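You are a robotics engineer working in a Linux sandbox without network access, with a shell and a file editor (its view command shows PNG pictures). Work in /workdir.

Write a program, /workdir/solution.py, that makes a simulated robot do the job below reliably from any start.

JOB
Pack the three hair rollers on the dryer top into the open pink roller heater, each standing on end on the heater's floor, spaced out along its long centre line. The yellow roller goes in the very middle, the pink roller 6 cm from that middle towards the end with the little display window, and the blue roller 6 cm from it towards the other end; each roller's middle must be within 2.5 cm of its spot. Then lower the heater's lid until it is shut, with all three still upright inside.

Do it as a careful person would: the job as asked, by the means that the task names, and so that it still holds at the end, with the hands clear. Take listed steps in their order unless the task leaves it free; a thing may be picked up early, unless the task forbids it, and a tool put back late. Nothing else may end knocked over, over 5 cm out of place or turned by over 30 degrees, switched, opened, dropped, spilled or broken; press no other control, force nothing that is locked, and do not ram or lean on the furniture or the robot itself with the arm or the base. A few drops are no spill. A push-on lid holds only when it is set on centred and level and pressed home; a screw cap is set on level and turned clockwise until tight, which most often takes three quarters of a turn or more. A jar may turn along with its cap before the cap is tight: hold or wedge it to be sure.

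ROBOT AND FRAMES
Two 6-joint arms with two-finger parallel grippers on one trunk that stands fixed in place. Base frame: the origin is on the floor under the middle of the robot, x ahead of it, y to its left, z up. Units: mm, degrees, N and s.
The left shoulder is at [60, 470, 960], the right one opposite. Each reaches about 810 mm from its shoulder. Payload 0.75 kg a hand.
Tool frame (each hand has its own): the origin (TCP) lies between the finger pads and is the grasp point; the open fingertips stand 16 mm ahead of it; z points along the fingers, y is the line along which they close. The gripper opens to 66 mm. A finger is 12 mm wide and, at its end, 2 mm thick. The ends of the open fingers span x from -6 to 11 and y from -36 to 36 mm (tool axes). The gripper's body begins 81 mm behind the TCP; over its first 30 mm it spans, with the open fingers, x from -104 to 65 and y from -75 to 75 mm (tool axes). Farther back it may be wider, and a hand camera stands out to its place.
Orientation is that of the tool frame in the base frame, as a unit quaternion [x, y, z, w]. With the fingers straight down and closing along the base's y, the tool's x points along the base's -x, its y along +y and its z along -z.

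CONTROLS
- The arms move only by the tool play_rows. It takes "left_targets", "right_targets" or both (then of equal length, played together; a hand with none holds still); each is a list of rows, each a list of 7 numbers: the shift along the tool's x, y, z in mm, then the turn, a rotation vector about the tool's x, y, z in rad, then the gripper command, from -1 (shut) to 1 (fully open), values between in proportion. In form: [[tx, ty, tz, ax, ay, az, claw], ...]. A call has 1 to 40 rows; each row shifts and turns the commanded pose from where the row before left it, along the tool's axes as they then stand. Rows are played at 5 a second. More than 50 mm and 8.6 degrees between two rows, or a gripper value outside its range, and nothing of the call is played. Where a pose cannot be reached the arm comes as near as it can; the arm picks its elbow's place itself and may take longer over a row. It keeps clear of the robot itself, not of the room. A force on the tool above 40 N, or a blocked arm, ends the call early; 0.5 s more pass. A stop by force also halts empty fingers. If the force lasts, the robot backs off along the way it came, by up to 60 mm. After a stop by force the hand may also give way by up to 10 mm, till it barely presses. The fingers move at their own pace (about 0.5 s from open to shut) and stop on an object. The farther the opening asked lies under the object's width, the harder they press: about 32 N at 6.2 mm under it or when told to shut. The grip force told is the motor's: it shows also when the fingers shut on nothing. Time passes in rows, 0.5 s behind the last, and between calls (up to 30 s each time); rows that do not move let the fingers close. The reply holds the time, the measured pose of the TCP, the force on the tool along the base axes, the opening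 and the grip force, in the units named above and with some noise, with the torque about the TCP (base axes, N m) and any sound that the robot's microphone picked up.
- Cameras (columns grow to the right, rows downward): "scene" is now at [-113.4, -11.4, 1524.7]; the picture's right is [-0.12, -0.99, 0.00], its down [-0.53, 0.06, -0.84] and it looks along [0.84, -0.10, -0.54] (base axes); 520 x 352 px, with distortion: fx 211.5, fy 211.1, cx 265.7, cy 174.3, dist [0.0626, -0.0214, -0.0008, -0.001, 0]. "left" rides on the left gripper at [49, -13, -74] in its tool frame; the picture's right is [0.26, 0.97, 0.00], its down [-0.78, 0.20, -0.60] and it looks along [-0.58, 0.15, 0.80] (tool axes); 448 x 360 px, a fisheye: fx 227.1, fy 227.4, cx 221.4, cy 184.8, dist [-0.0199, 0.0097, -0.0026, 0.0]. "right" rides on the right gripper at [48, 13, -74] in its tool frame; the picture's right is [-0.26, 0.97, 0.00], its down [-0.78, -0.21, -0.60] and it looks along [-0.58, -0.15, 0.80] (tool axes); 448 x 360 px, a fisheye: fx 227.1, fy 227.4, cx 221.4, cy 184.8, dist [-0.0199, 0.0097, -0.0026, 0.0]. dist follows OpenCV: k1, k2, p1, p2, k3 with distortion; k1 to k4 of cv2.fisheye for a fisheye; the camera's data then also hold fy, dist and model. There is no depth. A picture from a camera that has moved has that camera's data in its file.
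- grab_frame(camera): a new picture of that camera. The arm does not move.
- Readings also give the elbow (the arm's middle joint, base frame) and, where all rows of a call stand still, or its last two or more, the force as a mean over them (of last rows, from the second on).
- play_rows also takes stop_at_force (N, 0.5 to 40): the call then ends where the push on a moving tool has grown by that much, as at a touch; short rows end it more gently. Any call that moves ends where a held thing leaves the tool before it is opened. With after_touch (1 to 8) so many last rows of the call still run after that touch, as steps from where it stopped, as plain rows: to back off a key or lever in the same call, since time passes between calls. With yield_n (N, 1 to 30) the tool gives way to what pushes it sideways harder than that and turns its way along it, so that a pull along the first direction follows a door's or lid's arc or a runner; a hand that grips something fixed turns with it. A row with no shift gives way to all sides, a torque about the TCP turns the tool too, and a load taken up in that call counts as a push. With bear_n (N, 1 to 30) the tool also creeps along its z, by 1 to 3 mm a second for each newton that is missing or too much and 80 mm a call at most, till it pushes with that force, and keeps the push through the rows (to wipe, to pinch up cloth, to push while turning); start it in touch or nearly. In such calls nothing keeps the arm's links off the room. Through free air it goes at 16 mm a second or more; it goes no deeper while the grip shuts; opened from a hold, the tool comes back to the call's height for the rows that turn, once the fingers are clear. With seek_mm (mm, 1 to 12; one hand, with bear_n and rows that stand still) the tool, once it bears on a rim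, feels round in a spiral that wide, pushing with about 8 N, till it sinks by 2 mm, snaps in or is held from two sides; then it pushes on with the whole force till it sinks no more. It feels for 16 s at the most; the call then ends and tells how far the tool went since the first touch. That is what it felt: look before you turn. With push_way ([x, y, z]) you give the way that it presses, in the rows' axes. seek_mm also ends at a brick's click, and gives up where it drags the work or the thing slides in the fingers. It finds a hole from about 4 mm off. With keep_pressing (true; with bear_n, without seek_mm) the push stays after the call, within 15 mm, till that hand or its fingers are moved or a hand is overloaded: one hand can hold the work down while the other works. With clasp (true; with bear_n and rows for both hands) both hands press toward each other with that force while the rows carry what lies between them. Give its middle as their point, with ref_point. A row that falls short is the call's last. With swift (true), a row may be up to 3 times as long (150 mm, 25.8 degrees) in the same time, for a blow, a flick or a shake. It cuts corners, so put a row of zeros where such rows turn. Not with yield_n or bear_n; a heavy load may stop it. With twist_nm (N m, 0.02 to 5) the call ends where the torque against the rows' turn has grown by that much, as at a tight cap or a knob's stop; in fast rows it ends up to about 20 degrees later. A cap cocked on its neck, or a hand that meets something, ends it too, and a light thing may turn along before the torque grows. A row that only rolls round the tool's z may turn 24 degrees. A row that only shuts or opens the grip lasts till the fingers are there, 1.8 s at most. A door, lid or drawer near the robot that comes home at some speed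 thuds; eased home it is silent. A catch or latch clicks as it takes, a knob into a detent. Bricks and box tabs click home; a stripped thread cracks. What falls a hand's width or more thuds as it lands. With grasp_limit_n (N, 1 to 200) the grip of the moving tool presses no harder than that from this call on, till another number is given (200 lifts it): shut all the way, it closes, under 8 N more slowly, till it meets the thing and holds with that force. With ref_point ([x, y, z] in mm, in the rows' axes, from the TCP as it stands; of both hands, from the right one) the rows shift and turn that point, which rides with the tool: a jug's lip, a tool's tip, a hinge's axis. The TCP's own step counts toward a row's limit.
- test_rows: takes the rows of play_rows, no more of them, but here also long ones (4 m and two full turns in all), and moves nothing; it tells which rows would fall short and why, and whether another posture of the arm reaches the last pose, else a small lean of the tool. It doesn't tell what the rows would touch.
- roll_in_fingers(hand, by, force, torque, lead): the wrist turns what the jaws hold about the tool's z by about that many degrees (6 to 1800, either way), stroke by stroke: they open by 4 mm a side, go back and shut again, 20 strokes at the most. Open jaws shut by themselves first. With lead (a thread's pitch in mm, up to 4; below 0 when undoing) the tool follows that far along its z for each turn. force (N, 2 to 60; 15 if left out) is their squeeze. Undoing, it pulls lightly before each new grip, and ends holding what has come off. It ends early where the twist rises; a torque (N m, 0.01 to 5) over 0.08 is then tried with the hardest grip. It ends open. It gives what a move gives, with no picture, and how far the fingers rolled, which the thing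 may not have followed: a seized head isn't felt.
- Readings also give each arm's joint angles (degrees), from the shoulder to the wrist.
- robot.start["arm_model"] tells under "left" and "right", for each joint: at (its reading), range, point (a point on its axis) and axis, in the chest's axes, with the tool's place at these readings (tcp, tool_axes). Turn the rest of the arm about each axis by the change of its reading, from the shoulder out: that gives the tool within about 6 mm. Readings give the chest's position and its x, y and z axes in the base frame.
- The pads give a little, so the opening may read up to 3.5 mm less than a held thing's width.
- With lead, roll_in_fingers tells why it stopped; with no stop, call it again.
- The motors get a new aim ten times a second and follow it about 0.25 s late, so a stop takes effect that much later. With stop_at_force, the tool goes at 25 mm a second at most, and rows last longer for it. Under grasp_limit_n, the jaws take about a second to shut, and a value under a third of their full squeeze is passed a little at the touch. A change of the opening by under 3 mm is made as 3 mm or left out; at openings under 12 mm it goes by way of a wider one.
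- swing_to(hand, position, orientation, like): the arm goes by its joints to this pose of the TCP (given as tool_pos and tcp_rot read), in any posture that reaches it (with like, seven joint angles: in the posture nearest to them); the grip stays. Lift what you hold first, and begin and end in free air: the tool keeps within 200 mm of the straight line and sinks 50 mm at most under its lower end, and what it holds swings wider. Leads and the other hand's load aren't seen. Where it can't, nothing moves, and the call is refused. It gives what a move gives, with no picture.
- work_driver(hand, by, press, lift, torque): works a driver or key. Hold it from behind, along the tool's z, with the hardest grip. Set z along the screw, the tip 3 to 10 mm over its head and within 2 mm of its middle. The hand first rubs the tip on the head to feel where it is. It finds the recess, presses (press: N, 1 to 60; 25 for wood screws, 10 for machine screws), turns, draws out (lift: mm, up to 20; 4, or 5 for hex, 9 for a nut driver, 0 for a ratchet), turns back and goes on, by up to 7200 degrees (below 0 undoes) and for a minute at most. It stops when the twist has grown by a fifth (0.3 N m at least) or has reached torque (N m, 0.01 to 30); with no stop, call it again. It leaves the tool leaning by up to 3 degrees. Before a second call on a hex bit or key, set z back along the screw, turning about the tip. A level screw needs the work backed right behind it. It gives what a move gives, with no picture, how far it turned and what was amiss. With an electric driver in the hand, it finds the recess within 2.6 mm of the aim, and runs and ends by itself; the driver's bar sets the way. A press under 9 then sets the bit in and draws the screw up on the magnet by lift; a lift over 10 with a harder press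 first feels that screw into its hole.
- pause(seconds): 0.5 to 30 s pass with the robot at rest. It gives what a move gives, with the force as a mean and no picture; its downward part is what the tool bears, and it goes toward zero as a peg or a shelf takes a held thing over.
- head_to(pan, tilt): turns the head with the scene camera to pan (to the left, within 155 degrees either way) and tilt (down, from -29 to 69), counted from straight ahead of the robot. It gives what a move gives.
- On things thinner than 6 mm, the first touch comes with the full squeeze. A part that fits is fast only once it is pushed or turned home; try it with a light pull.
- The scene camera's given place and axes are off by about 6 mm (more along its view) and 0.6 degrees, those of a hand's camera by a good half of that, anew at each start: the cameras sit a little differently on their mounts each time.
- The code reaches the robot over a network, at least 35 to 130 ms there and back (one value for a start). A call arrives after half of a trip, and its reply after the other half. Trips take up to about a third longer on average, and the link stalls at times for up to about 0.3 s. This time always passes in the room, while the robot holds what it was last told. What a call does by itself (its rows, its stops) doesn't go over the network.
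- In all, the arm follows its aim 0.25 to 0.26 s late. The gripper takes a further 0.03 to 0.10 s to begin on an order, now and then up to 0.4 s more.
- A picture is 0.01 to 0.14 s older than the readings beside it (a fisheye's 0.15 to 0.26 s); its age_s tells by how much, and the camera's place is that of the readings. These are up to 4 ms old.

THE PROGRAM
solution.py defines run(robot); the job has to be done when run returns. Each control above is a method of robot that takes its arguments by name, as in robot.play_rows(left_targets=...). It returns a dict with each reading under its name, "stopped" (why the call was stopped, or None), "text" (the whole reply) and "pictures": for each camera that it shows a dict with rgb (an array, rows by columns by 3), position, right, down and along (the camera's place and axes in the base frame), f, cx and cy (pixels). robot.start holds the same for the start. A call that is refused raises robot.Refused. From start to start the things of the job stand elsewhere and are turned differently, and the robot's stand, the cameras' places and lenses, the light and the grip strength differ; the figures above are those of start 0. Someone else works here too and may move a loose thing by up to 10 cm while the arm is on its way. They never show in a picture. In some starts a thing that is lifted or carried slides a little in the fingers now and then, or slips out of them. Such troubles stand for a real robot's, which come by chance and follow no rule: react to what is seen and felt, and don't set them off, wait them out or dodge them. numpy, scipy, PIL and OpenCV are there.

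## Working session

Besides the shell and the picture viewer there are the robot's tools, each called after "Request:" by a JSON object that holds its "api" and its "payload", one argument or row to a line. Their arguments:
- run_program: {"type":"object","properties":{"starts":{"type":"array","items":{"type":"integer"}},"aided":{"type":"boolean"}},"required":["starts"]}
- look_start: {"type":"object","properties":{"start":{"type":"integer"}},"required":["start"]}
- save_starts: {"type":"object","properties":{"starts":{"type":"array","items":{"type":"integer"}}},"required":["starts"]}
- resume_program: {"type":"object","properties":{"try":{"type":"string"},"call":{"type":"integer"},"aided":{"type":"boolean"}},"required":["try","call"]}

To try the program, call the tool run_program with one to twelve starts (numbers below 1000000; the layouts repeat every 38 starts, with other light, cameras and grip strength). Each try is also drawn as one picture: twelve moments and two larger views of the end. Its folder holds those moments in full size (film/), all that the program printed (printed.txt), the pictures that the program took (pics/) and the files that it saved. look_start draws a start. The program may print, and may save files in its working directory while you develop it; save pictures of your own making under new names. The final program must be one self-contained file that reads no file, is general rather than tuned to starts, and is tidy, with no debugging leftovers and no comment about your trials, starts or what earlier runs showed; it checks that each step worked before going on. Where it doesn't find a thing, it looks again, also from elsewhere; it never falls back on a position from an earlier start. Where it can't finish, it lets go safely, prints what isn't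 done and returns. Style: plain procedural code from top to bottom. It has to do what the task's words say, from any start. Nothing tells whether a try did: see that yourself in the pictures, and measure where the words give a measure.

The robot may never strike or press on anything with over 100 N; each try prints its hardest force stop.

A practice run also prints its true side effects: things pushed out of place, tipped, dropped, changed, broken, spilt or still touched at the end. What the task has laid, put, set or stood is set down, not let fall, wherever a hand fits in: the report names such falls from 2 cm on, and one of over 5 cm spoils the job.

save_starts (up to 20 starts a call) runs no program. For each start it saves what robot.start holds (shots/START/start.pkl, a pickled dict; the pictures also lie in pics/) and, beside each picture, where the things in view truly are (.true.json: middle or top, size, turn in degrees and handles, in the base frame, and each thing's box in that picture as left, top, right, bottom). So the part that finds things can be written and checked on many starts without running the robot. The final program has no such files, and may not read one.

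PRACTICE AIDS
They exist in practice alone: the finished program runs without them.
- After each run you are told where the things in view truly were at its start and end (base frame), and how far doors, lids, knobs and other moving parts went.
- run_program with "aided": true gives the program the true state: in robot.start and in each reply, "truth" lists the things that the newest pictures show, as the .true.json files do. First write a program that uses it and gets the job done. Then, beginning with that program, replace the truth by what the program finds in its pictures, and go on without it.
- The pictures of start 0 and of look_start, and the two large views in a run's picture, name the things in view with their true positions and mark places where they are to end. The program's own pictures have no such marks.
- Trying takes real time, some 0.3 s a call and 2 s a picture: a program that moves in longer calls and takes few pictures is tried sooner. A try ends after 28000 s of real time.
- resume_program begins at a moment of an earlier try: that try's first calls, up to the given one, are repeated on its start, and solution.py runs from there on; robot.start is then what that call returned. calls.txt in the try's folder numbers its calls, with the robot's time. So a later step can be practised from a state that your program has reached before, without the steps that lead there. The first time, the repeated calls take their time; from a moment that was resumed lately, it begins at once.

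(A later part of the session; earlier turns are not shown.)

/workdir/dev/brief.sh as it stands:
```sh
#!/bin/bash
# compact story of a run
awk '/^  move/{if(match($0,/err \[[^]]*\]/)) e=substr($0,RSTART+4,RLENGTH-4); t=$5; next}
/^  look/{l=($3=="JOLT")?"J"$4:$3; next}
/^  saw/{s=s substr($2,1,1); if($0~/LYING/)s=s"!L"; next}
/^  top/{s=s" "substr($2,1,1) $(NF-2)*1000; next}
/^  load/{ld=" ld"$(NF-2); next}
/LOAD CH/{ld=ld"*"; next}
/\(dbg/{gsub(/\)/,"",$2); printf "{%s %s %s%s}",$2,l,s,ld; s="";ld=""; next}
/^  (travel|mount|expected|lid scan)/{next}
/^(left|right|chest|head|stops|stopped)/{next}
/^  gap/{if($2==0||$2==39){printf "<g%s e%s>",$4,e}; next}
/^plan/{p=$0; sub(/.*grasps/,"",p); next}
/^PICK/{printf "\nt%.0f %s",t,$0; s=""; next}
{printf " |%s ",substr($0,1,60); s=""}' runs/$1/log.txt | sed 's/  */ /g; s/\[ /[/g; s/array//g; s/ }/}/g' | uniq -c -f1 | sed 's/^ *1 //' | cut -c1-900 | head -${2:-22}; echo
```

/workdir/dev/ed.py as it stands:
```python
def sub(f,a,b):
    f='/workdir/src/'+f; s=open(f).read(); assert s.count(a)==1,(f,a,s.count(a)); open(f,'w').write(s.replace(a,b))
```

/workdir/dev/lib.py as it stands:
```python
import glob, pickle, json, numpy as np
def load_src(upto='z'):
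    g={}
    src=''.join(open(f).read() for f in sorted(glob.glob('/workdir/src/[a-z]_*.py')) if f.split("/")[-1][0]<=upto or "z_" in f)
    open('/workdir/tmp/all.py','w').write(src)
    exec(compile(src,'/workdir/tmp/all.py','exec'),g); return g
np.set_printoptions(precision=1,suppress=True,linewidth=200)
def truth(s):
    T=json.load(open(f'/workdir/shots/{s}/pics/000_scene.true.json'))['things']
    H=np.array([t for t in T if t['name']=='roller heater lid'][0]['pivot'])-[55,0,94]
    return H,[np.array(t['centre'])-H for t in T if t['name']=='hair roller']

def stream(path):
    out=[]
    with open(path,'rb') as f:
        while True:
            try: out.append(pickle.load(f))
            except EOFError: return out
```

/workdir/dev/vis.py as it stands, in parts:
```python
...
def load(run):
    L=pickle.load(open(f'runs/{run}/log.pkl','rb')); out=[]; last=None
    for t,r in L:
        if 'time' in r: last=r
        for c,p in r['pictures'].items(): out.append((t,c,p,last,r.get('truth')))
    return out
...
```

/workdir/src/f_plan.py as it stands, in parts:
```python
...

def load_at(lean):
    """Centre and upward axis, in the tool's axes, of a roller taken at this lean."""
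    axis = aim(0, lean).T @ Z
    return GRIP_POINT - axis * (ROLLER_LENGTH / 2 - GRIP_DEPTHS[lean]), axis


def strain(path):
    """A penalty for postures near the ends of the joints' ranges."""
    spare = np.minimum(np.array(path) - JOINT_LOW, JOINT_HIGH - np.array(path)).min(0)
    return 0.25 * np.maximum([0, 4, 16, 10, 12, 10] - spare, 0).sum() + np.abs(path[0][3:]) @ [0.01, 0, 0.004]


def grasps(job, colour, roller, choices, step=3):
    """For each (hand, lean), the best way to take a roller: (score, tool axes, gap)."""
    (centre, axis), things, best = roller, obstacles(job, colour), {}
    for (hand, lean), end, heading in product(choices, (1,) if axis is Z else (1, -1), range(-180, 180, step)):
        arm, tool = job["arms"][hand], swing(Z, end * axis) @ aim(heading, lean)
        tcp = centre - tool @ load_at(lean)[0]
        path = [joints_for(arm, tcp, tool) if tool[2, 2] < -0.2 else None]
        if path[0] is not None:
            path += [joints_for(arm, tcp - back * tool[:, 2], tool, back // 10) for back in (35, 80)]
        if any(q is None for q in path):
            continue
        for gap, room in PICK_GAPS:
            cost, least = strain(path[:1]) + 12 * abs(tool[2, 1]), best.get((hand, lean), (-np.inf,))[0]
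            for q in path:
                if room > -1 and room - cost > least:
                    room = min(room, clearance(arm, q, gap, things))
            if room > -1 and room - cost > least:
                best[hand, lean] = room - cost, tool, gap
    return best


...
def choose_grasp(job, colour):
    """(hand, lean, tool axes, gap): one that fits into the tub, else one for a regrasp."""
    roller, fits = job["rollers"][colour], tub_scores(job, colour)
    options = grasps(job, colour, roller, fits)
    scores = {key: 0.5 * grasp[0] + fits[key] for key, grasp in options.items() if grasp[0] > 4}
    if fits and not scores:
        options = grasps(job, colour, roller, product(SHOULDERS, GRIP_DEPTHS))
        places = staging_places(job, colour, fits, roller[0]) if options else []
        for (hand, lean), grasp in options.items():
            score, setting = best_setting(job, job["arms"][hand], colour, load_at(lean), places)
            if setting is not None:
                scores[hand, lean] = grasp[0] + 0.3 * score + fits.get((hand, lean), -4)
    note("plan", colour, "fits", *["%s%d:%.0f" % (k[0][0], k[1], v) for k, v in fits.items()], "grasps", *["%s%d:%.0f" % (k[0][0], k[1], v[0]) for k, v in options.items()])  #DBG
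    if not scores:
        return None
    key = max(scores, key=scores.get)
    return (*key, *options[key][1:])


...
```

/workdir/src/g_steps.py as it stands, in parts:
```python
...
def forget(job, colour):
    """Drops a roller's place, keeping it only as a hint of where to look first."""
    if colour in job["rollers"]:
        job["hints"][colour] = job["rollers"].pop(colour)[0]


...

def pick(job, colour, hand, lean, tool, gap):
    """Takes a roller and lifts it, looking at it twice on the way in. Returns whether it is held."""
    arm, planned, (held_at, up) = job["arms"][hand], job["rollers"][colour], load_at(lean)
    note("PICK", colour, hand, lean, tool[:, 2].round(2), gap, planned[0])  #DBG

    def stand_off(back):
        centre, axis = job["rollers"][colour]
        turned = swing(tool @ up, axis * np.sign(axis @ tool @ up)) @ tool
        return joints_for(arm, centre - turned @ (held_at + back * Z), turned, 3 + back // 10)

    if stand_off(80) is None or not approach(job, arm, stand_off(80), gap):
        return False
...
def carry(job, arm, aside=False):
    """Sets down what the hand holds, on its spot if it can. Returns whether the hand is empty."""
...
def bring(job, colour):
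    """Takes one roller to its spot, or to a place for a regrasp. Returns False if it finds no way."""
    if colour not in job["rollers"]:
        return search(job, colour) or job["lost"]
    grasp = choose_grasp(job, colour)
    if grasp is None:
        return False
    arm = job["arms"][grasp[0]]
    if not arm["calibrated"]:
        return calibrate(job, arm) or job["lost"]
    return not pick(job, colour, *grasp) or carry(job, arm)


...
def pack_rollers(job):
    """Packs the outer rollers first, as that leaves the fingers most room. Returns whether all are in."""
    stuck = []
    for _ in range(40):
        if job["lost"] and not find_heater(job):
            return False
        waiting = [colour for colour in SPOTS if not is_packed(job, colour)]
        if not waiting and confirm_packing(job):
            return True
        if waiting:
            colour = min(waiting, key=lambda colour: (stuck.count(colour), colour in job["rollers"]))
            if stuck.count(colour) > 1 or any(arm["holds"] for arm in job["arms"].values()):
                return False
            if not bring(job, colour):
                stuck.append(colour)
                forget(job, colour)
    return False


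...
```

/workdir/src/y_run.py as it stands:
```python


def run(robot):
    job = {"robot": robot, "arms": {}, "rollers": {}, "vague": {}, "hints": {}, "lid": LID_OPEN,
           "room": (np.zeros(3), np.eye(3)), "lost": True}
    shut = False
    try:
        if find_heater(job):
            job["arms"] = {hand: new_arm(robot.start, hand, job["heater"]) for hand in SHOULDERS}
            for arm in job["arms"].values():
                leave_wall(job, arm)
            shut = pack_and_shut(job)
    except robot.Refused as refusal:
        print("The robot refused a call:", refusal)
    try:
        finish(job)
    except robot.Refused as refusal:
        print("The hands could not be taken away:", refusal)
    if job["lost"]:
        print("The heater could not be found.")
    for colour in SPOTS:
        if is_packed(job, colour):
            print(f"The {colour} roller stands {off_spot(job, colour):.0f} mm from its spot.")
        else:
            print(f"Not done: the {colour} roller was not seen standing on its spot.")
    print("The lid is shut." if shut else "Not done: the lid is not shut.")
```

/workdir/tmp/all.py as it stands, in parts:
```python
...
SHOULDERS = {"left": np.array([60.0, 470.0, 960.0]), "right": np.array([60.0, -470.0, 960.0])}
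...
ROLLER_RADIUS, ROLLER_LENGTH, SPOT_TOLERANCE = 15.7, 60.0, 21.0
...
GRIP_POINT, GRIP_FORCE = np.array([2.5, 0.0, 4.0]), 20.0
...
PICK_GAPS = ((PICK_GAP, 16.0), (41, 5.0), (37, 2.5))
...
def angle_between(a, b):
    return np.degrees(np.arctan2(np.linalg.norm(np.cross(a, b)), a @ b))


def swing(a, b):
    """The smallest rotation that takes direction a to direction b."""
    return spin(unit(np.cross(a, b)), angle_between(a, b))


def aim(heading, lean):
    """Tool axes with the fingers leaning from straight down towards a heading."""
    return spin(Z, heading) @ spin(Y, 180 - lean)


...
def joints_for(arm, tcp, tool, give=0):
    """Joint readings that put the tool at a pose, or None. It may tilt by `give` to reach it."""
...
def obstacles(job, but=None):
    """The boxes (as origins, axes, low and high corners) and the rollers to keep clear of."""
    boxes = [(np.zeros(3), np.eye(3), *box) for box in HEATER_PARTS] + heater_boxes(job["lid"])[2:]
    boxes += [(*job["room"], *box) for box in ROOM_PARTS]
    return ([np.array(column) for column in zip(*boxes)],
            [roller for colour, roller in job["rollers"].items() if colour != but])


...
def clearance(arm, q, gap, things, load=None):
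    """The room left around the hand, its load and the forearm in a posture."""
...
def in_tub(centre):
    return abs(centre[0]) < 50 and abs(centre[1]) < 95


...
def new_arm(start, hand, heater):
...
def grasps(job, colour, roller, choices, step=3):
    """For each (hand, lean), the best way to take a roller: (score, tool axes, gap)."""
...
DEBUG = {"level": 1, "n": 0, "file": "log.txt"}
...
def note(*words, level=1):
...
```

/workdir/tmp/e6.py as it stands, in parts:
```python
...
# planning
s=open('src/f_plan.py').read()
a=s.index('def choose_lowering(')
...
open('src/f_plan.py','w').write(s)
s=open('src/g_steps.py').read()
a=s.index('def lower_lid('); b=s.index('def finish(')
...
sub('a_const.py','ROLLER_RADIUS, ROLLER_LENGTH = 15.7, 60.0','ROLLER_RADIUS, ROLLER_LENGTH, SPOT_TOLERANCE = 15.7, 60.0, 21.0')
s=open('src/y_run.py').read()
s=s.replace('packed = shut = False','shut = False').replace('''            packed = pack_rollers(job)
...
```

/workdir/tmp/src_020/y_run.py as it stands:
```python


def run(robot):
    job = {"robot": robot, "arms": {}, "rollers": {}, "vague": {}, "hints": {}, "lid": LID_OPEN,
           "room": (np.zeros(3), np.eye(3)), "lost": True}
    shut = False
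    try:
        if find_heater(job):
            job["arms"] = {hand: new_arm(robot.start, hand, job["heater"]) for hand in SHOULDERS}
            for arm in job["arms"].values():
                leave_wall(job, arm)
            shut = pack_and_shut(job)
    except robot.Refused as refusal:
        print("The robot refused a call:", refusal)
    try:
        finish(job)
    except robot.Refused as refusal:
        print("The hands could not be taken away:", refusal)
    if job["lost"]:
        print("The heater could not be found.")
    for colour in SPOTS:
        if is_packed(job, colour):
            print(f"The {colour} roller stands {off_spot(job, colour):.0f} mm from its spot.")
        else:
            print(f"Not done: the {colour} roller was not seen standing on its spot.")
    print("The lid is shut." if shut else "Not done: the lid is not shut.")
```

```bash
cd /workdir && export OMP_NUM_THREADS=1 && cat > dev/t34.py <<'E'
# grasp map behind the heater, as it stands and slid
import sys,time; sys.path.insert(0,'dev')
from lib import *; g=load_src('f'); globals().update(g)
DEBUG.update(file=None,dir='tmp/',level=0)
for s in map(int,sys.argv[1:]):
    d=pickle.load(open(f'shots/{s}/start.pkl','rb')); H,Rs=truth(s); print('stand',H)
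    shifts=[(0,0),(-40,0),(-28,28),(0,40),(-28,-28)]
    for x in range(260,79,-20):
        row=''
        for sh in shifts:
            sh=np.r_[sh,0.]
            job={'arms':{h:new_arm(d,h,np.r_[H+sh,0]) for h in SHOULDERS},'rollers':{},'vague':{},'lid':100,'room':(-sh,np.eye(3))}
            for y in range(160,-141,-20):
                c=np.array([x,y,30.])-sh
                o=grasps(job,'yellow',(c,Z),product(SHOULDERS,(40,55,65,75)),4)
                row+=('+' if max(v[0] for v in o.values())>2 else 'o') if o else '.'
            row+='  '
        print('%4d'%x,row)
E
(timeout 570 python3 dev/t34.py 0 > tmp/l0.txt &  timeout 570 python3 dev/t34.py 3 > tmp/l3.txt; wait); cat tmp/l0.txt tmp/l3.txt
```

```text
stand [ 540. -110.  915.]
 260 ..............o+  ..............o+  ..............o+  ..............o+  ..............o+  
 240 ...........o++++  ...........o++++  ...........o++++  ...........o++++  ...........o++++  
 220 ..........o+++++  .........o++++++  .........o++++++  .........o++++++  .........o++++++  
 200 .........o++++++  .......o++++++++  ........++++++++  .........+++++++  .........o++++++  
 180 .........o++++++  ........++++++++  .......o++++++++  ........o+++++++  ........oo++++++  
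 160 +o........o+++++  +o.....o++++++++  .o.....o++++++++  .o......o+++++++  +o......oo++++++  
 140 ++........o+++++  ++.....o++++++++  ++.....o++++++++  o+......o+++++++  ++.o....oo++++++  
 120 ++o.......o+++++  ++o....o++++++++  ++o.....o+++++++  ++o.....o+++++++  ++o.......o+++++  
 100 ooo........o++++  o.o.....oo++++++  o.......o+++++++  o........o++++++  oo+oo.....oo++++  
  80 o++..........o++  o+++o.....++++++  ooo.....o+++++++  ...........o++++  +++++o....o+++++  
stand [490.  40. 915.]
 260 +++oo..........o  ++++o..........o  +++oo..........o  +++oo..........o  ++++o..........o  
 240 ++++o.........++  ++++o.........++  ++++o.........++  ++++o.........++  +++++o........++  
 220 +++++.......o+++  ++++++.oo...o+++  +++++o.oo...o+++  +++++.......o+++  ++++++.oo...o+++  
 200 +++++o...o.+++++  ++++++++++.+++++  +++++o...o.+++++  +++++......+++++  +++++++++o.+++++  
 180 +++oo.....o+++++  +++ooo+ooo++++++  +++oo.o.oo++++++  +++oo....o++++++  ++++++++oo++++++  
 160 +++.......o+++++  +++o+o++o+++++++  +++...o..+++++++  o+o......o++++++  ++++++++oo++++++  
 140 +++o..o...o+++++  ++++ooo+o+++++++  +++o..o..+++++++  +++o....o+++++++  ++++++++oo++++++  
 120 ++++......o+++++  ++++ooo+o+++++++  +++o....o+++++++  +++o.....+++++++  ++++++oo..o+++++  
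 100 ++++.......o++++  +++++oo...++++++  ++++.....+++++++  +++o......++++++  +++++++o..o+++++  
  80 +++o.........o++  o+++++ooo.++++++  oo+oo.o.oo++++++  .o.........o++++  ++++++ooo..+++++  
```

```bash
cd /workdir && export OMP_NUM_THREADS=1 && python3 - <<'E'
import sys; sys.path.insert(0,'dev')
from ed import sub
sub('f_plan.py','''            if room > -1 and room - cost > least:
                best[hand, lean] = room - cost, tool, gap
''','''            if room > -1 and room - cost > least and clearance(arm, path[0], 2 * ROLLER_RADIUS, things) > -1:
                best[hand, lean] = room - cost, tool, gap
''')
sub('g_steps.py','''    return not pick(job, colour, *grasp) or carry(job, arm)
''','''    if pick(job, colour, *grasp):
        job["misses"] = 0
        return carry(job, arm)
    job["misses"] += 1
    return job["misses"] % 4 > 0
''')
sub('y_run.py','''"room": (np.zeros(3), np.eye(3)), "lost": True}''','''"room": (np.zeros(3), np.eye(3)), "lost": True, "misses": 0}''')
E
python3 dev/build.py
```

```text
1627 lines
```

Request:
{"api": "run_program", "payload": {
  "starts": [71,72,73,74,75,76,77,79,83,85,90,96]
}}

```text
start 71: the program ran to its end; ended at 353 s after 135 calls; force stops 0; side effects: none; picture: runs/022_start71/film.png
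truly, at the start (base frame, mm): hair roller middle [446.0, 98.0, 945.0], turned 80.0 degrees; hair roller middle [493.0, -311.0, 945.0], turned -164.0 degrees; roller heater lid middle [606.0, -110.0, 1067.0], turned to 100.0 degrees (shut 0.0, open 100.0); roller heater start button middle [464.0, -185.0, 955.0], slid to -0.0 (shut 0.0, open 3.0); washer lid middle [620.0, 602.0, 910.0], turned to -0.0 degrees (shut 0.0, open 100.0)
truly, at the end (base frame, mm): hair roller middle [544.0, -57.0, 961.0], turned 35.0 degrees; hair roller middle [545.0, -111.0, 961.0], turned 63.0 degrees; roller heater lid middle [536.0, -110.0, 1010.0], turned to -0.0 degrees (shut 0.0, open 100.0); roller heater start button middle [464.0, -185.0, 955.0], slid to -0.0 (shut 0.0, open 3.0); washer lid middle [620.0, 602.0, 910.0], turned to -0.0 degrees (shut 0.0, open 100.0)
truly, parts that move: roller heater lid turns from 0 (shut) to 100 (open) degrees: 100 at the start, -0 to 100 on the way, -0 at the end; roller heater start button slides from 0 (shut) to 3 (open) mm: -0 at the start, -0 to -0 on the way, -0 at the end; washer lid turns from 0 (shut) to 100 (open) degrees: -0 at the start, -0 to -0 on the way, -0 at the end; dryer lint screen slides from 0 (shut) to 200 (open) mm: -0 at the start, -0 to -0 on the way, -0 at the end; dryer heat dial turns from 0 (shut) to 110 (open) degrees: 110 at the start, 110 to 110 on the way, 110 at the end; dryer start button slides from 0 (shut) to 3 (open) mm: -0 at the start, -0 to -0 on the way, -0 at the end; dryer cycle dial turns from 0 (shut) to 240 (open) degrees: 0 at the start, 0 to 0 on the way, 0 at the end
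The pink roller stands 6 mm from its spot.
The blue roller stands 10 mm from its spot.
The yellow roller stands 4 mm from its spot.
The lid is shut.

start 72: the program ran to its end; ended at 510 s after 180 calls; force stops 0; side effects: none; picture: runs/022_start72/film.png
truly, at the start (base frame, mm): hair roller middle [520.0, 108.0, 945.0], turned 112.0 degrees; hair roller middle [701.0, -280.0, 945.0], turned -36.0 degrees; hair roller middle [623.0, -316.0, 945.0], turned 140.0 degrees; roller heater lid middle [606.0, -110.0, 1067.0], turned to 100.0 degrees (shut 0.0, open 100.0); roller heater start button middle [464.0, -185.0, 955.0], slid to -0.0 (shut 0.0, open 3.0); washer lid middle [620.0, 602.0, 910.0], turned to -0.0 degrees (shut 0.0, open 100.0)
truly, at the end (base frame, mm): hair roller middle [546.0, -57.0, 961.0], turned 52.0 degrees; roller heater lid middle [536.0, -110.0, 1010.0], turned to -0.0 degrees (shut 0.0, open 100.0); roller heater start button middle [464.0, -185.0, 955.0], slid to -0.0 (shut 0.0, open 3.0); washer lid middle [620.0, 602.0, 910.0], turned to -0.0 degrees (shut 0.0, open 100.0)
truly, parts that move: roller heater lid turns from 0 (shut) to 100 (open) degrees: 100 at the start, -0 to 100 on the way, -0 at the end; roller heater start button slides from 0 (shut) to 3 (open) mm: -0 at the start, -0 to -0 on the way, -0 at the end; washer lid turns from 0 (shut) to 100 (open) degrees: -0 at the start, -0 to -0 on the way, -0 at the end; dryer cycle dial turns from 0 (shut) to 240 (open) degrees: 0 at the start, 0 to 0 on the way, 0 at the end; washer start button slides from 0 (shut) to 3 (open) mm: -0 at the start, -0 to -0 on the way, -0 at the end; dryer heat dial turns from 0 (shut) to 110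 (open) degrees: 110 at the start, 110 to 110 on the way, 110 at the end; dryer lint screen slides from 0 (shut) to 200 (open) mm: -0 at the start, -0 to -0 on the way, -0 at the end; dryer start button slides from 0 (shut) to 3 (open) mm: -0 at the start, -0 to -0 on the way, -0 at the end
Not every roller is seen on its spot under the lid, so the lid is opened again.
The pink roller stands 10 mm from its spot.
The blue roller stands 10 mm from its spot.
The yellow roller stands 2 mm from its spot.
The lid is shut.

start 73: the program ran to its end; ended at 266 s after 97 calls; force stops 1, the hardest at 40 N; side effects: none; picture: runs/022_start73/film.png
truly, at the start (base frame, mm): hair roller middle [355.0, 155.0, 945.0], turned 12.0 degrees; hair roller middle [628.0, -171.0, 945.0], turned 82.0 degrees; hair roller middle [362.0, -180.0, 945.0], turned 168.0 degrees; roller heater lid middle [556.0, -10.0, 1067.0], turned to 100.0 degrees (shut 0.0, open 100.0); washer lid middle [570.0, 702.0, 910.0], turned to -0.0 degrees (shut 0.0, open 100.0)
truly, at the end (base frame, mm): roller heater lid middle [486.0, -10.0, 1010.0], turned to -0.0 degrees (shut 0.0, open 100.0); washer lid middle [570.0, 702.0, 910.0], turned to -0.0 degrees (shut 0.0, open 100.0)
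truly, parts that move: roller heater lid turns from 0 (shut) to 100 (open) degrees: 100 at the start, -0 to 100 on the way, -0 at the end; washer lid turns from 0 (shut) to 100 (open) degrees: -0 at the start, -0 to -0 on the way, -0 at the end; roller heater start button slides from 0 (shut) to 3 (open) mm: -0 at the start, -0 to -0 on the way, -0 at the end; dryer heat dial turns from 0 (shut) to 110 (open) degrees: 110 at the start, 110 to 110 on the way, 110 at the end; dryer cycle dial turns from 0 (shut) to 240 (open) degrees: 0 at the start, 0 to 0 on the way, 0 at the end; dryer door turns from 0 (shut) to 88 (open) degrees: -0 at the start, -0 to -0 on the way, -0 at the end; dryer lint screen slides from 0 (shut) to 200 (open) mm: -0 at the start, -0 to -0 on the way, -0 at the end; dryer start button slides from 0 (shut) to 3 (open) mm: -0 at the start, -0 to -0 on the way, -0 at the end
The pink roller stands 12 mm from its spot.
The blue roller stands 8 mm from its spot.
The yellow roller stands 4 mm from its spot.
The lid is shut.

start 74: the program ran to its end; ended at 327 s after 129 calls; force stops 2, the hardest at 40 N; side effects: none; picture: runs/022_start74/film.png
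truly, at the start (base frame, mm): hair roller middle [437.0, 266.0, 945.0], turned -39.0 degrees; hair roller middle [653.0, -66.0, 945.0], turned 172.0 degrees; hair roller middle [410.0, -120.0, 945.0], turned -141.0 degrees; roller heater lid middle [556.0, 40.0, 1067.0], turned to 100.0 degrees (shut 0.0, open 100.0); lip balm middle [600.0, 220.0, 948.0], turned -90.0 degrees
truly, at the end (base frame, mm): roller heater lid middle [486.0, 40.0, 1010.0], turned to -0.0 degrees (shut 0.0, open 100.0); lip balm middle [600.0, 220.0, 948.0], turned -90.0 degrees
truly, parts that move: roller heater lid turns from 0 (shut) to 100 (open) degrees: 100 at the start, -0 to 100 on the way, -0 at the end; roller heater start button slides from 0 (shut) to 3 (open) mm: -0 at the start, -0 to -0 on the way, -0 at the end; dryer cycle dial turns from 0 (shut) to 240 (open) degrees: 0 at the start, 0 to 0 on the way, 0 at the end; dryer heat dial turns from 0 (shut) to 110 (open) degrees: 110 at the start, 110 to 110 on the way, 110 at the end; dryer door turns from 0 (shut) to 88 (open) degrees: -0 at the start, -0 to -0 on the way, -0 at the end; dryer lint screen slides from 0 (shut) to 200 (open) mm: -0 at the start, -0 to -0 on the way, -0 at the end; dryer start button slides from 0 (shut) to 3 (open) mm: -0 at the start, -0 to -0 on the way, -0 at the end; washer start button slides from 0 (shut) to 3 (open) mm: -0 at the start, -0 to -0 on the way, -0 at the end
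The pink roller stands 10 mm from its spot.
The blue roller stands 13 mm from its spot.
The yellow roller stands 6 mm from its spot.
The lid is shut.

start 75: the program ran to its end; ended at 369 s after 126 calls; force stops 0; side effects: none; picture: runs/022_start75/film.png
truly, at the start (base frame, mm): hair roller middle [380.0, 130.0, 945.0], turned 44.0 degrees; hair roller middle [608.0, -159.0, 945.0], turned -16.0 degrees; hair roller middle [439.0, -156.0, 945.0], turned -89.0 degrees; roller heater lid middle [556.0, -10.0, 1067.0], turned to 100.0 degrees (shut 0.0, open 100.0); washer lid middle [570.0, 702.0, 910.0], turned to -0.0 degrees (shut 0.0, open 100.0)
truly, at the end (base frame, mm): hair roller middle [492.0, 42.0, 961.0], turned 99.0 degrees; roller heater top [490.0, -10.0, 931.0], turned -90.0 degrees; hair roller middle [463.0, -13.0, 961.0], turned -63.0 degrees; hair roller middle [491.0, -68.0, 961.0], turned -56.0 degrees; roller heater lid middle [554.0, -10.0, 1067.0], turned to 98.7 degrees (shut 0.0, open 100.0); roller heater start button middle [414.0, -85.0, 955.0], slid to -0.0 (shut 0.0, open 3.0); washer lid middle [570.0, 702.0, 910.0], turned to -0.0 degrees (shut 0.0, open 100.0)
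truly, parts that move: roller heater lid turns from 0 (shut) to 100 (open) degrees: 100 at the start, -0 to 100 on the way, 98.7 at the end; washer lid turns from 0 (shut) to 100 (open) degrees: -0 at the start, -0 to -0 on the way, -0 at the end; roller heater start button slides from 0 (shut) to 3 (open) mm: -0 at the start, -0 to -0 on the way, -0 at the end; dryer heat dial turns from 0 (shut) to 110 (open) degrees: 110 at the start, 110 to 110 on the way, 110 at the end; dryer cycle dial turns from 0 (shut) to 240 (open) degrees: 0 at the start, 0 to 0 on the way, 0 at the end; dryer lint screen slides from 0 (shut) to 200 (open) mm: -0 at the start, -0 to -0 on the way, -0 at the end; dryer start button slides from 0 (shut) to 3 (open) mm: -0 at the start, -0 to -0 on the way, -0 at the end; washer start button slides from 0 (shut) to 3 (open) mm: -0 at the start, -0 to -0 on the way, -0 at the end
Not every roller is seen on its spot under the lid, so the lid is opened again.
The pink roller stands 7 mm from its spot.
The blue roller stands 2 mm from its spot.
Not done: the yellow roller was not seen standing on its spot.
Not done: the lid is not shut.

start 76: the program ran to its end; ended at 302 s after 119 calls; force stops 2, the hardest at 40 N; side effects: none; picture: runs/022_start76/film.png
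truly, at the start (base frame, mm): hair roller middle [421.0, 104.0, 945.0], turned 24.0 degrees; hair roller middle [414.0, -295.0, 945.0], turned -48.0 degrees; roller heater lid middle [606.0, -110.0, 1067.0], turned to 100.0 degrees (shut 0.0, open 100.0); roller heater start button middle [464.0, -185.0, 955.0], slid to -0.0 (shut 0.0, open 3.0); washer lid middle [620.0, 602.0, 910.0], turned to -0.0 degrees (shut 0.0, open 100.0)
truly, at the end (base frame, mm): hair roller middle [545.0, -58.0, 961.0], turned -26.0 degrees; roller heater lid middle [536.0, -110.0, 1010.0], turned to -0.0 degrees (shut 0.0, open 100.0); roller heater start button middle [464.0, -185.0, 955.0], slid to -0.0 (shut 0.0, open 3.0); washer lid middle [620.0, 602.0, 910.0], turned to -0.0 degrees (shut 0.0, open 100.0)
truly, parts that move: roller heater lid turns from 0 (shut) to 100 (open) degrees: 100 at the start, -0 to 100 on the way, -0 at the end; roller heater start button slides from 0 (shut) to 3 (open) mm: -0 at the start, -0 to -0 on the way, -0 at the end; washer lid turns from 0 (shut) to 100 (open) degrees: -0 at the start, -0 to -0 on the way, -0 at the end; dryer lint screen slides from 0 (shut) to 200 (open) mm: -0 at the start, -0 to -0 on the way, -0 at the end; dryer heat dial turns from 0 (shut) to 110 (open) degrees: 110 at the start, 110 to 110 on the way, 110 at the end; dryer start button slides from 0 (shut) to 3 (open) mm: -0 at the start, -0 to -0 on the way, -0 at the end; dryer cycle dial turns from 0 (shut) to 240 (open) degrees: 0 at the start, 0 to 0 on the way, 0 at the end; dryer door turns from 0 (shut) to 88 (open) degrees: -0 at the start, -0 to -0 on the way, -0 at the end
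The pink roller stands 9 mm from its spot.
The blue roller stands 8 mm from its spot.
The yellow roller stands 6 mm from its spot.
The lid is shut.

start 77: the program ran to its end; ended at 292 s after 109 calls; force stops 0; side effects: none; picture: runs/022_start77/film.png
truly, at the start (base frame, mm): hair roller middle [423.0, 85.0, 945.0], turned -2.0 degrees; hair roller middle [430.0, -307.0, 945.0], turned -85.0 degrees; roller heater lid middle [606.0, -110.0, 1067.0], turned to 100.0 degrees (shut 0.0, open 100.0); roller heater start button middle [464.0, -185.0, 955.0], slid to -0.0 (shut 0.0, open 3.0); washer lid middle [620.0, 602.0, 910.0], turned to -0.0 degrees (shut 0.0, open 100.0)
truly, at the end (base frame, mm): hair roller middle [540.0, -57.0, 961.0], turned -49.0 degrees; roller heater lid middle [536.0, -110.0, 1010.0], turned to -0.0 degrees (shut 0.0, open 100.0); roller heater start button middle [464.0, -185.0, 955.0], slid to -0.0 (shut 0.0, open 3.0); washer lid middle [620.0, 602.0, 910.0], turned to -0.0 degrees (shut 0.0, open 100.0)
truly, parts that move: roller heater lid turns from 0 (shut) to 100 (open) degrees: 100 at the start, -0 to 100 on the way, -0 at the end; roller heater start button slides from 0 (shut) to 3 (open) mm: -0 at the start, -0 to -0 on the way, -0 at the end; washer lid turns from 0 (shut) to 100 (open) degrees: -0 at the start, -0 to -0 on the way, -0 at the end; dryer lint screen slides from 0 (shut) to 200 (open) mm: -0 at the start, -0 to -0 on the way, -0 at the end; dryer heat dial turns from 0 (shut) to 110 (open) degrees: 110 at the start, 110 to 110 on the way, 110 at the end; dryer start button slides from 0 (shut) to 3 (open) mm: -0 at the start, -0 to -0 on the way, -0 at the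 end; dryer cycle dial turns from 0 (shut) to 240 (open) degrees: 0 at the start, 0 to 0 on the way, 0 at the end; dryer door turns from 0 (shut) to 88 (open) degrees: -0 at the start, -0 to -0 on the way, -0 at the end
The pink roller stands 8 mm from its spot.
The blue roller stands 8 mm from its spot.
The yellow roller stands 6 mm from its spot.
The lid is shut.

start 79: the program ran to its end; ended at 375 s after 141 calls; force stops 0; side effects: none; picture: runs/022_start79/film.png
truly, at the start (base frame, mm): hair roller middle [508.0, 209.0, 945.0], turned 57.0 degrees; hair roller middle [597.0, -57.0, 945.0], turned 111.0 degrees; hair roller middle [393.0, -153.0, 945.0], turned -177.0 degrees; roller heater lid middle [556.0, 40.0, 1067.0], turned to 100.0 degrees (shut 0.0, open 100.0); lip balm middle [600.0, 220.0, 948.0], turned -90.0 degrees
truly, at the end (base frame, mm): roller heater lid middle [487.0, 40.0, 1010.0], turned to -0.0 degrees (shut 0.0, open 100.0); roller heater start button middle [414.0, -35.0, 955.0], slid to -0.0 (shut 0.0, open 3.0); lip balm middle [600.0, 220.0, 948.0], turned -90.0 degrees
truly, parts that move: roller heater lid turns from 0 (shut) to 100 (open) degrees: 100 at the start, -0 to 100 on the way, -0 at the end; roller heater start button slides from 0 (shut) to 3 (open) mm: -0 at the start, -0 to -0 on the way, -0 at the end; dryer cycle dial turns from 0 (shut) to 240 (open) degrees: 0 at the start, 0 to 0 on the way, 0 at the end; dryer heat dial turns from 0 (shut) to 110 (open) degrees: 110 at the start, 110 to 110 on the way, 110 at the end; washer start button slides from 0 (shut) to 3 (open) mm: -0 at the start, -0 to -0 on the way, -0 at the end; dryer lint screen slides from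 0 (shut) to 200 (open) mm: -0 at the start, -0 to -0 on the way, -0 at the end; dryer door turns from 0 (shut) to 88 (open) degrees: -0 at the start, -0 to -0 on the way, -0 at the end; dryer start button slides from 0 (shut) to 3 (open) mm: -0 at the start, -0 to -0 on the way, -0 at the end
The pink roller stands 8 mm from its spot.
The blue roller stands 11 mm from its spot.
The yellow roller stands 3 mm from its spot.
The lid is shut.

start 83: the program ran to its end; ended at 433 s after 160 calls; force stops 0; side effects: none; picture: runs/022_start83/film.png
truly, at the start (base frame, mm): hair roller middle [372.0, 249.0, 945.0], turned -56.0 degrees; hair roller middle [654.0, -82.0, 945.0], turned -34.0 degrees; hair roller middle [572.0, -132.0, 945.0], turned -90.0 degrees; roller heater lid middle [556.0, 40.0, 1067.0], turned to 100.0 degrees (shut 0.0, open 100.0); lip balm middle [600.0, 220.0, 948.0], turned -90.0 degrees
truly, at the end (base frame, mm): roller heater lid middle [486.0, 40.0, 1010.0], turned to -0.0 degrees (shut 0.0, open 100.0); roller heater start button middle [414.0, -35.0, 955.0], slid to -0.0 (shut 0.0, open 3.0); lip balm middle [600.0, 220.0, 948.0], turned -90.0 degrees
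truly, parts that move: roller heater lid turns from 0 (shut) to 100 (open) degrees: 100 at the start, -0 to 100 on the way, -0 at the end; roller heater start button slides from 0 (shut) to 3 (open) mm: -0 at the start, -0 to -0 on the way, -0 at the end; dryer heat dial turns from 0 (shut) to 110 (open) degrees: 110 at the start, 110 to 110 on the way, 110 at the end; dryer cycle dial turns from 0 (shut) to 240 (open) degrees: 0 at the start, 0 to 0 on the way, 0 at the end; dryer lint screen slides from 0 (shut) to 200 (open) mm: -0 at the start, -0 to -0 on the way, -0 at the end; dryer start button slides from 0 (shut) to 3 (open) mm: -0 at the start, -0 to -0 on the way, -0 at the end; dryer door turns from 0 (shut) to 88 (open) degrees: -0 at the start, -0 to -0 on the way, -0 at the end; washer start button slides from 0 (shut) to 3 (open) mm: -0 at the start, -0 to -0 on the way, -0 at the end
The pink roller stands 8 mm from its spot.
The blue roller stands 6 mm from its spot.
The yellow roller stands 2 mm from its spot.
The lid is shut.

start 85: the program ran to its end; ended at 426 s after 171 calls; force stops 8, the hardest at 40 N; side effects: none; picture: runs/022_start85/film.png
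truly, at the start (base frame, mm): hair roller middle [430.0, 190.0, 945.0], turned -86.0 degrees; hair roller middle [656.0, -26.0, 945.0], turned -119.0 degrees; hair roller middle [531.0, -125.0, 945.0], turned 30.0 degrees; roller heater lid middle [556.0, 40.0, 1067.0], turned to 100.0 degrees (shut 0.0, open 100.0); lip balm middle [600.0, 220.0, 948.0], turned -90.0 degrees
truly, at the end (base frame, mm): roller heater lid middle [486.0, 40.0, 1010.0], turned to -0.0 degrees (shut 0.0, open 100.0); roller heater start button middle [414.0, -35.0, 955.0], slid to -0.0 (shut 0.0, open 3.0); lip balm middle [600.0, 220.0, 948.0], turned -90.0 degrees
truly, parts that move: roller heater lid turns from 0 (shut) to 100 (open) degrees: 100 at the start, -0 to 100 on the way, -0 at the end; roller heater start button slides from 0 (shut) to 3 (open) mm: -0 at the start, -0 to -0 on the way, -0 at the end; dryer lint screen slides from 0 (shut) to 200 (open) mm: -0 at the start, -0 to -0 on the way, -0 at the end; dryer heat dial turns from 0 (shut) to 110 (open) degrees: 110 at the start, 110 to 110 on the way, 110 at the end; dryer start button slides from 0 (shut) to 3 (open) mm: -0 at the start, -0 to -0 on the way, -0 at the end; dryer cycle dial turns from 0 (shut) to 240 (open) degrees: 0 at the start, 0 to 0 on the way, 0 at the end; dryer door turns from 0 (shut) to 88 (open) degrees: -0 at the start, -0 to -0 on the way, -0 at the end; washer start button slides from 0 (shut) to 3 (open) mm: -0 at the start, -0 to -0 on the way, -0 at the end
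The pink roller stands 8 mm from its spot.
The blue roller stands 11 mm from its spot.
The yellow roller stands 6 mm from its spot.
The lid is shut.

start 90: the program ran to its end; ended at 250 s after 91 calls; force stops 0; side effects: none; picture: runs/022_start90/film.png
truly, at the start (base frame, mm): hair roller middle [399.0, 152.0, 945.0], turned -25.0 degrees; hair roller middle [585.0, -132.0, 945.0], turned 173.0 degrees; hair roller middle [431.0, -156.0, 945.0], turned -107.0 degrees; roller heater lid middle [556.0, -10.0, 1067.0], turned to 100.0 degrees (shut 0.0, open 100.0); washer lid middle [570.0, 702.0, 910.0], turned to -0.0 degrees (shut 0.0, open 100.0)
truly, at the end (base frame, mm): hair roller middle [490.0, 41.0, 961.0], turned 27.0 degrees; roller heater top [490.0, -10.0, 931.0], turned -90.0 degrees; hair roller middle [490.0, -11.0, 961.0], turned 107.0 degrees; hair roller middle [490.0, -61.0, 961.0], turned -156.0 degrees; roller heater lid middle [486.0, -10.0, 1010.0], turned to -0.0 degrees (shut 0.0, open 100.0); roller heater start button middle [414.0, -85.0, 955.0], slid to -0.0 (shut 0.0, open 3.0); washer lid middle [570.0, 702.0, 910.0], turned to -0.0 degrees (shut 0.0, open 100.0)
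truly, parts that move: roller heater lid turns from 0 (shut) to 100 (open) degrees: 100 at the start, -0 to 100 on the way, -0 at the end; washer lid turns from 0 (shut) to 100 (open) degrees: -0 at the start, -0 to -0 on the way, -0 at the end; roller heater start button slides from 0 (shut) to 3 (open) mm: -0 at the start, -0 to -0 on the way, -0 at the end; dryer heat dial turns from 0 (shut) to 110 (open) degrees: 110 at the start, 110 to 110 on the way, 110 at the end; dryer cycle dial turns from 0 (shut) to 240 (open) degrees: 0 at the start, 0 to 0 on the way, 0 at the end; dryer lint screen slides from 0 (shut) to 200 (open) mm: -0 at the start, -0 to -0 on the way, -0 at the end; dryer start button slides from 0 (shut) to 3 (open) mm: -0 at the start, -0 to -0 on the way, -0 at the end
The pink roller stands 8 mm from its spot.
The blue roller stands 10 mm from its spot.
The yellow roller stands 2 mm from its spot.
The lid is shut.

start 96: the program ran to its end; ended at 234 s after 92 calls; force stops 0; side effects: none; picture: runs/022_start96/film.png
truly, at the start (base frame, mm): hair roller middle [363.0, 4.0, 945.0], turned -12.0 degrees; roller heater top [490.0, -160.0, 931.0], turned -90.0 degrees; hair roller middle [505.0, -334.0, 945.0], turned -142.0 degrees; roller heater lid middle [556.0, -160.0, 1067.0], turned to 100.0 degrees (shut 0.0, open 100.0); roller heater start button middle [414.0, -235.0, 955.0], slid to -0.0 (shut 0.0, open 3.0); roller heater middle [470.0, -160.0, 959.0], turned -90.0 degrees; washer lid middle [570.0, 551.0, 910.0], turned to -0.0 degrees (shut 0.0, open 100.0)
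truly, at the end (base frame, mm): hair roller middle [496.0, -103.0, 961.0], turned -26.0 degrees; roller heater top [490.0, -160.0, 931.0], turned -90.0 degrees; roller heater lid middle [486.0, -160.0, 1010.0], turned to -0.0 degrees (shut 0.0, open 100.0); roller heater start button middle [414.0, -235.0, 955.0], slid to -0.0 (shut 0.0, open 3.0); roller heater middle [470.0, -160.0, 959.0], turned -90.0 degrees; washer lid middle [570.0, 551.0, 910.0], turned to -0.0 degrees (shut 0.0, open 100.0)
truly, parts that move: roller heater lid turns from 0 (shut) to 100 (open) degrees: 100 at the start, -0 to 100 on the way, -0 at the end; roller heater start button slides from 0 (shut) to 3 (open) mm: -0 at the start, -0 to -0 on the way, -0 at the end; washer lid turns from 0 (shut) to 100 (open) degrees: -0 at the start, -0 to -0 on the way, -0 at the end; dryer lint screen slides from 0 (shut) to 200 (open) mm: -0 at the start, -0 to -0 on the way, -0 at the end; dryer heat dial turns from 0 (shut) to 110 (open) degrees: 110 at the start, 110 to 110 on the way, 110 at the end; dryer start button slides from 0 (shut) to 3 (open) mm: -0 at the start, -0 to -0 on the way, -0 at the end; dryer cycle dial turns from 0 (shut) to 240 (open) degrees: 0 at the start, 0 to 0 on the way, 0 at the end
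The pink roller stands 6 mm from its spot.
The blue roller stands 8 mm from its spot.
The yellow roller stands 2 mm from its spot.
The lid is shut.
```

```bash
cd /workdir && for s in 72 75; do echo "== $s"; bash dev/brief.sh 022_start$s 19 | tail -3 | cut -c1-900; done; grep -n "top\|LID\|saw yellow\|^plan" runs/022_start72/log.txt | tail -32 | cut -c1-110;  grep -n "top y\|LID\|saw yellow\|^plan" runs/022_start75/log.txt | tail -18 | cut -c1-150
```

```text
== 72
t154 PICK yellow right 35 [0.6 0.1 -0.8] 50 [162. -172.1 29.5]{23 0/0 y}{24 0/0 y}<g30.2 e[0.4 0.9 1.4]>{25 0/0 ld0.25} |setting 4.7 (([0., 0., 16.]), 0, 0) {26 100/100 bp ld0.21}{27 34/34 bp ld0.15}<g39.6 e[1.7 -0.4 2.3]>{28 110/112 bpy}{29 143/146 bpy}{30 82/105 p} | LID 9 {31 98/133}<g0.0 e[-0.4 1. 0.2]> | pressed, short by 3.7 | LID 1 {32 106/130}{33 102/103 p21.6 b20.1 y17.6}{34 125/128 p19.4 b22.9 y17.6}{35 110/110 p22.1 b18.9 y17}{36 95/95 p16.3 b23 y22.4}<g0.9 e[0.1 0.6 -0.6]> | LID 27 {37 75/108}{38 148/168} | LID 101 {39 101/129}
t368 PICK yellow right 20 [0.3 0. -0.9] 41 [-24. -18. 46.]{40 131/131 bpy}{41 92/96 y}<g30.2 e[-1.3 -0.1 -0.5]>{42 96/96 bp ld0.24} |setting 4.8 (([0., 0., 16.]), 0, 3) {43 83/83 bp ld0.21}{44 47/51 p ld0.19}<g39.2 e[0.1 0.3 1.8]>{45 116/116 bpy}{46 145/148 bpy}{47 52/81 py} | LID 9 {48 93/133}<g0.0 e[-0.6 1.2 -1.7]> | pressed, short by 3.5 | LID 1 {49 99/126}{50 103/103 p22.9 b21.4 y26.6}

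== 75
t72 PICK blue right 30 [0.4 0.3 -0.9] 50 [-49.6 -147.3 28.3]{11 110/116 b}{12 95/110 b}<g29.1 e[-0.1 -0.9 -0.1]>{13 101/127 ld1.09*} |setting 7.2 (([0., -60., 16.]), 70, 0) {14 114/118 y ld0.86}{15 127/131 y ld0.74}<g39.3 e[-0. 0.2 2.6]>{16 129/134 by}
t115 PICK yellow right 35 [0.4 0.4 -0.8] 50 [117.2 -148.9 29.8]{17 19/22 py}{18 0/0 y}<g28.5 e[0.6 -0.9 -0.1]>{19 0/0 ld0.49} |setting 4.9 (([0., -4., 16.]), 0, 3) {20 87/88 bp ld0.33}{21 24/25 bp ld0.40}<g39.0 e[0.2 -0.1 2.9]>{22 100/102 bpy}{23 147/152 bpy}{24 76/110 p} | LID 7 {25 92/145}<g0.6 e[-0.4 0. -1.4]> | pressed, short by 4.6 | LID 1 {26 82/143}{27 99/99 p17.9 b16.9 y12.4}{28 114/123 p17.1 b18.2 y14.3}{29 96/97 p17.7 b14.2 y10.5}{30 80/88 p20.1 b18.4 y14.6}<g0.0 e[0.4 0.1 -1.2]> | LID 30 {31 80/115}{32 126/171} | LID 99 {33 109/141}{34 110/122 py}

152:plan yellow fits r20:4 r25:5 r30:5 r35:5 r40:4 grasps r30:12 r35:16 r40:16
158:  saw yellow [ 161.1 -170.5   29.7]  +-7.9 
162:  saw yellow [ 161.3 -170.1   29.1]  +-4.3 
192:  saw yellow [ 3.  -1.1 45.7]  +-8.6 
200:  saw yellow [ 2.1 -0.3 45.8]  +-11.2 
218:  LID 9
233:  LID 1
238:  top pink [ 6. 52.] 0.0216 next 0.0036
239:  top blue [  2. -50.] 0.0201 next 0.0045
240:  top yellow [-24. -16.] 0.0176 next 0.0055
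245:  top pink [ 4. 52.] 0.0194 next 0.0043
246:  top blue [  2. -50.] 0.0229 next 0.0045
247:  top yellow [-22. -16.] 0.0176 next 0.0043
252:  top pink [ 4. 54.] 0.0221 next 0.0045
253:  top blue [  2. -50.] 0.0189 next 0.0046
254:  top yellow [-22. -16.] 0.0170 next 0.0035
259:  top pink [ 6. 54.] 0.0163 next 0.0033
260:  top blue [  2. -50.] 0.0230 next 0.0041
261:  top yellow [-24. -18.] 0.0224 next 0.0040
275:  LID 27
292:  LID 101
294:plan yellow fits r20:4 r25:4 r30:5 r35:5 r40:4 grasps r20:0
302:  saw yellow [-24.6 -16.5  46.9]  +-8.1 
306:  saw yellow [-24.4 -16.4  46.4]  +-6.2 
339:  saw yellow [ 1.9 -0.4 46.6]  +-7.5 
347:  saw yellow [ 2.7  0.1 45.7]  +-11.2 
354:  saw yellow [ 1.7  0.3 46. ]  +-16.2 (kept)
366:  LID 9
381:  LID 1
386:  top pink [ 6. 52.] 0.0229 next 0.0034
387:  top blue [  2. -50.] 0.0214 next 0.0035
388:  top yellow [2. 0.] 0.0266 next 0.0060
104:  saw yellow [ 116.1 -149.4   31.3]  +-17.3 (kept)
112:  saw yellow [ 117.2 -148.9   29.8]  +-9.5 
114:plan yellow fits r30:3 r35:5 r40:4 grasps r30:16 r35:16 r40:16
121:  saw yellow [ 119.3 -150.5   30.8]  +-8.6 
125:  saw yellow [ 118.5 -150.5   30.2]  +-5.0 
156:  saw yellow [ 3.8 -3.  46.2]  +-8.5 
164:  saw yellow [ 3.4 -2.1 45.8]  +-11.5 
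186:  LID 7
201:  LID 1
208:  top yellow [-24.  -4.] 0.0124 next 0.0021
215:  top yellow [-24.  -4.] 0.0143 next 0.0028
222:  top yellow [-26.  -4.] 0.0105 next 0.0023
229:  top yellow [-26.  -4.] 0.0146 next 0.0023
243:  LID 30
262:  LID 99
264:plan yellow fits r30:4 r35:5 r40:4 grasps
269:  saw yellow [-25.4  -6.3  45.2]  +-10.6 
271:plan yellow fits r30:4 r35:5 r40:4 grasps
```

```bash
cd /workdir && export OMP_NUM_THREADS=1 && python3 - <<'E'
import sys; sys.path.insert(0,'dev')
from ed import sub
sub('f_plan.py','''def load_at(lean):
    """Centre and upward axis, in the tool's axes, of a roller taken at this lean."""
    axis = aim(0, lean).T @ Z
    return GRIP_POINT - axis''','''def load_at(lean, edgeward=0):
    """Centre and upward axis, in the tool's axes, of a roller taken at this lean."""
    axis = aim(0, lean).T @ Z
    return GRIP_POINT + edgeward * X - axis''')
sub('f_plan.py','''    """For each (hand, lean), the best way to take a roller: (score, tool axes, gap)."""
    (centre, axis), things, best = roller, obstacles(job, colour), {}
    for (hand, lean), end, heading in product(choices, (1,) if axis is Z else (1, -1), range(-180, 180, step)):
        arm, tool = job["arms"][hand], swing(Z, end * axis) @ aim(heading, lean)
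        tcp = centre - tool @ load_at(lean)[0]
''','''    """For each (hand, lean), the best way to take a roller: (score, load, tool axes, gap).

    Close behind the tub's front wall, a roller can only be held towards the pads' lower edge.
    """
    (centre, axis), things, best = roller, obstacles(job, colour), {}
    ends, shifts = (1,) if axis is Z else (1, -1), (0, 3, 6, 8.5) if in_tub(centre) else (0,)
    for (hand, lean), end, edgeward, heading in product(choices, ends, shifts, range(-180, 180, step)):
        arm, load, tool = job["arms"][hand], load_at(lean, edgeward), swing(Z, end * axis) @ aim(heading, lean)
        tcp = centre - tool @ load[0]
''')
sub('f_plan.py','''        for gap, room in PICK_GAPS:
            cost, least = strain(path[:1]) + 12 * abs(tool[2, 1]), best.get((hand, lean), (-np.inf,))[0]
''','''        cost = strain(path[:1]) + 12 * abs(tool[2, 1]) + 0.05 * edgeward ** 2
        for gap, room in PICK_GAPS:
            least = best.get((hand, lean), (-np.inf,))[0]
''')
sub('f_plan.py','room - cost, tool, gap','room - cost, load, tool, gap')
sub('f_plan.py','"""(hand, lean, tool axes, gap): one','"""(hand, load, tool axes, gap): one')
sub('f_plan.py','''    key = max(scores, key=scores.get)
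    return (*key, *options[key][1:])''','''    hand, lean = max(scores, key=scores.get)
    return (hand, *options[hand, lean][1:])''')
sub('g_steps.py','def pick(job, colour, hand, lean, tool, gap):','def pick(job, colour, hand, load, tool, gap):')
sub('g_steps.py','''job["rollers"][colour], load_at(lean)
    note("PICK", colour, hand, lean, tool[:, 2].round(2), gap, planned[0])''','''job["rollers"][colour], load
    note("PICK", colour, hand, round(angle_between(up, -Z)), tool[:, 2].round(2), gap, planned[0], "e%.0f" % (held_at - load_at(round(angle_between(up, -Z)))[0])[0])''')
sub('g_steps.py','''                stuck.append(colour)
                forget(job, colour)
''','''                if colour not in stuck:
                    forget(job, colour)
                stuck.append(colour)
''')
E
cat > dev/t35.py <<'E'
# grasps for a roller that stands off its spot in the tub
import sys,time; sys.path.insert(0,'dev')
from lib import *; g=load_src('f'); globals().update(g)
DEBUG.update(file=None,dir='tmp/',level=0)
for s in map(int,sys.argv[1:]):
    d=pickle.load(open(f'shots/{s}/start.pkl','rb')); H,Rs=truth(s); out=[]; t0=time.process_time()
    for col,c in [('yellow',c) for c in ((-24,-16),(-27,-3),(-30,0),(-26,16),(-30,25),(-33,0),(28,0),(28,18),(30,-18))]+[('pink',c) for c in ((-27,52),(-18,75),(-28,36),(30,52),(24,74))]+[('blue',c) for c in ((-27,-52),(-18,-75),(-28,-36),(30,-52),(24,-74))]:
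        R={'pink':(3,52),'blue':(3,-52),'yellow':(2,0)}; R[col]=c
        job={'arms':{h:new_arm(d,h,np.r_[H,0]) for h in SHOULDERS},'rollers':{k:(np.r_[v,46.],Z) for k,v in R.items()},'vague':{},'lid':100,'room':(np.zeros(3),np.eye(3))}
        gr=choose_grasp(job,col)
        if gr is None: out.append(f'{col[0]}{c}:NONE'); continue
        hand,load,tool,gap=gr; lean=round(angle_between(load[1],-Z)); arm=job['arms'][hand]; q=joints_for(arm,np.r_[c,46.]-tool@load[0],tool)
        out.append(f"{col[0]}{c}:{hand[0]}{lean} g{gap} e{(load[0]-load_at(lean)[0])[0]:.0f} r{clearance(arm,q,gap,obstacles(job,col)):.0f}".replace(', ',','))
    print(H,'%.0fs'%(time.process_time()-t0),' | '.join(out),flush=True)
E
(python3 dev/t35.py 0 14 > tmp/l0.txt &  python3 dev/t35.py 3 20 > tmp/l3.txt; wait); cat tmp/l0.txt tmp/l3.txt
```

```text
Still running in the background as job /tmp/bash_jobs.1000/b6142cad9658 (pid 4165).
```

```bash
cd /workdir && cat tmp/l0.txt tmp/l3.txt; ps aux | grep t35 | head -3
```

```text
[ 540. -110.  915.] 370s y(-24,-16):r25 g37 e3 r1 | y(-27,-3):r20 g50 e6 r4 | y(-30,0):r25 g50 e6 r1 | y(-26,16):r25 g37 e6 r2 | y(-30,25):r25 g50 e6 r1 | y(-33,0):r25 g50 e8 r0 | y(28,0):r35 g41 e3 r3 | y(28,18):r35 g37 e6 r2 | y(30,-18):r35 g37 e0 r1 | p(-27,52):r30 g41 e9 r2 | p(-18, 75):NONE | p(-28,36):r25 g50 e3 r-1 | p(30,52):r35 g37 e0 r1 | p(24, 74):NONE | b(-27,-52):r25 g41 e8 r3 | b(-18, -75):NONE | b(-28,-36):r25 g50 e3 r-1 | b(30,-52):r25 g41 e0 r2 | b(24, -74):NONE
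[490.  40. 915.] 437s y(-24,-16):l30 g41 e3 r-0 | y(-27,-3):l25 g50 e8 r4 | y(-30,0):l25 g50 e6 r1 | y(-26,16):l20 g41 e3 r2 | y(-30,25):l20 g37 e6 r2 | y(-33,0):l25 g50 e8 r0 | y(28,0):l35 g41 e3 r3 | y(28,18):l35 g37 e0 r1 | y(30,-18):l40 g37 e6 r0 | p(-27,52):l25 g41 e8 r3 | p(-18, 75):NONE | p(-28,36):l25 g50 e3 r-1 | p(30,52):l25 g41 e0 r2 | p(24, 74):NONE | b(-27,-52):l35 g41 e8 r-0 | b(-18, -75):NONE | b(-28,-36):l30 g37 e9 r-0 | b(30,-52):l40 g37 e0 r-1 | b(24, -74):NONE
agent     4312  0.0  0.0   4320  2676 ?        S    08:44   0:00 grep t35
```

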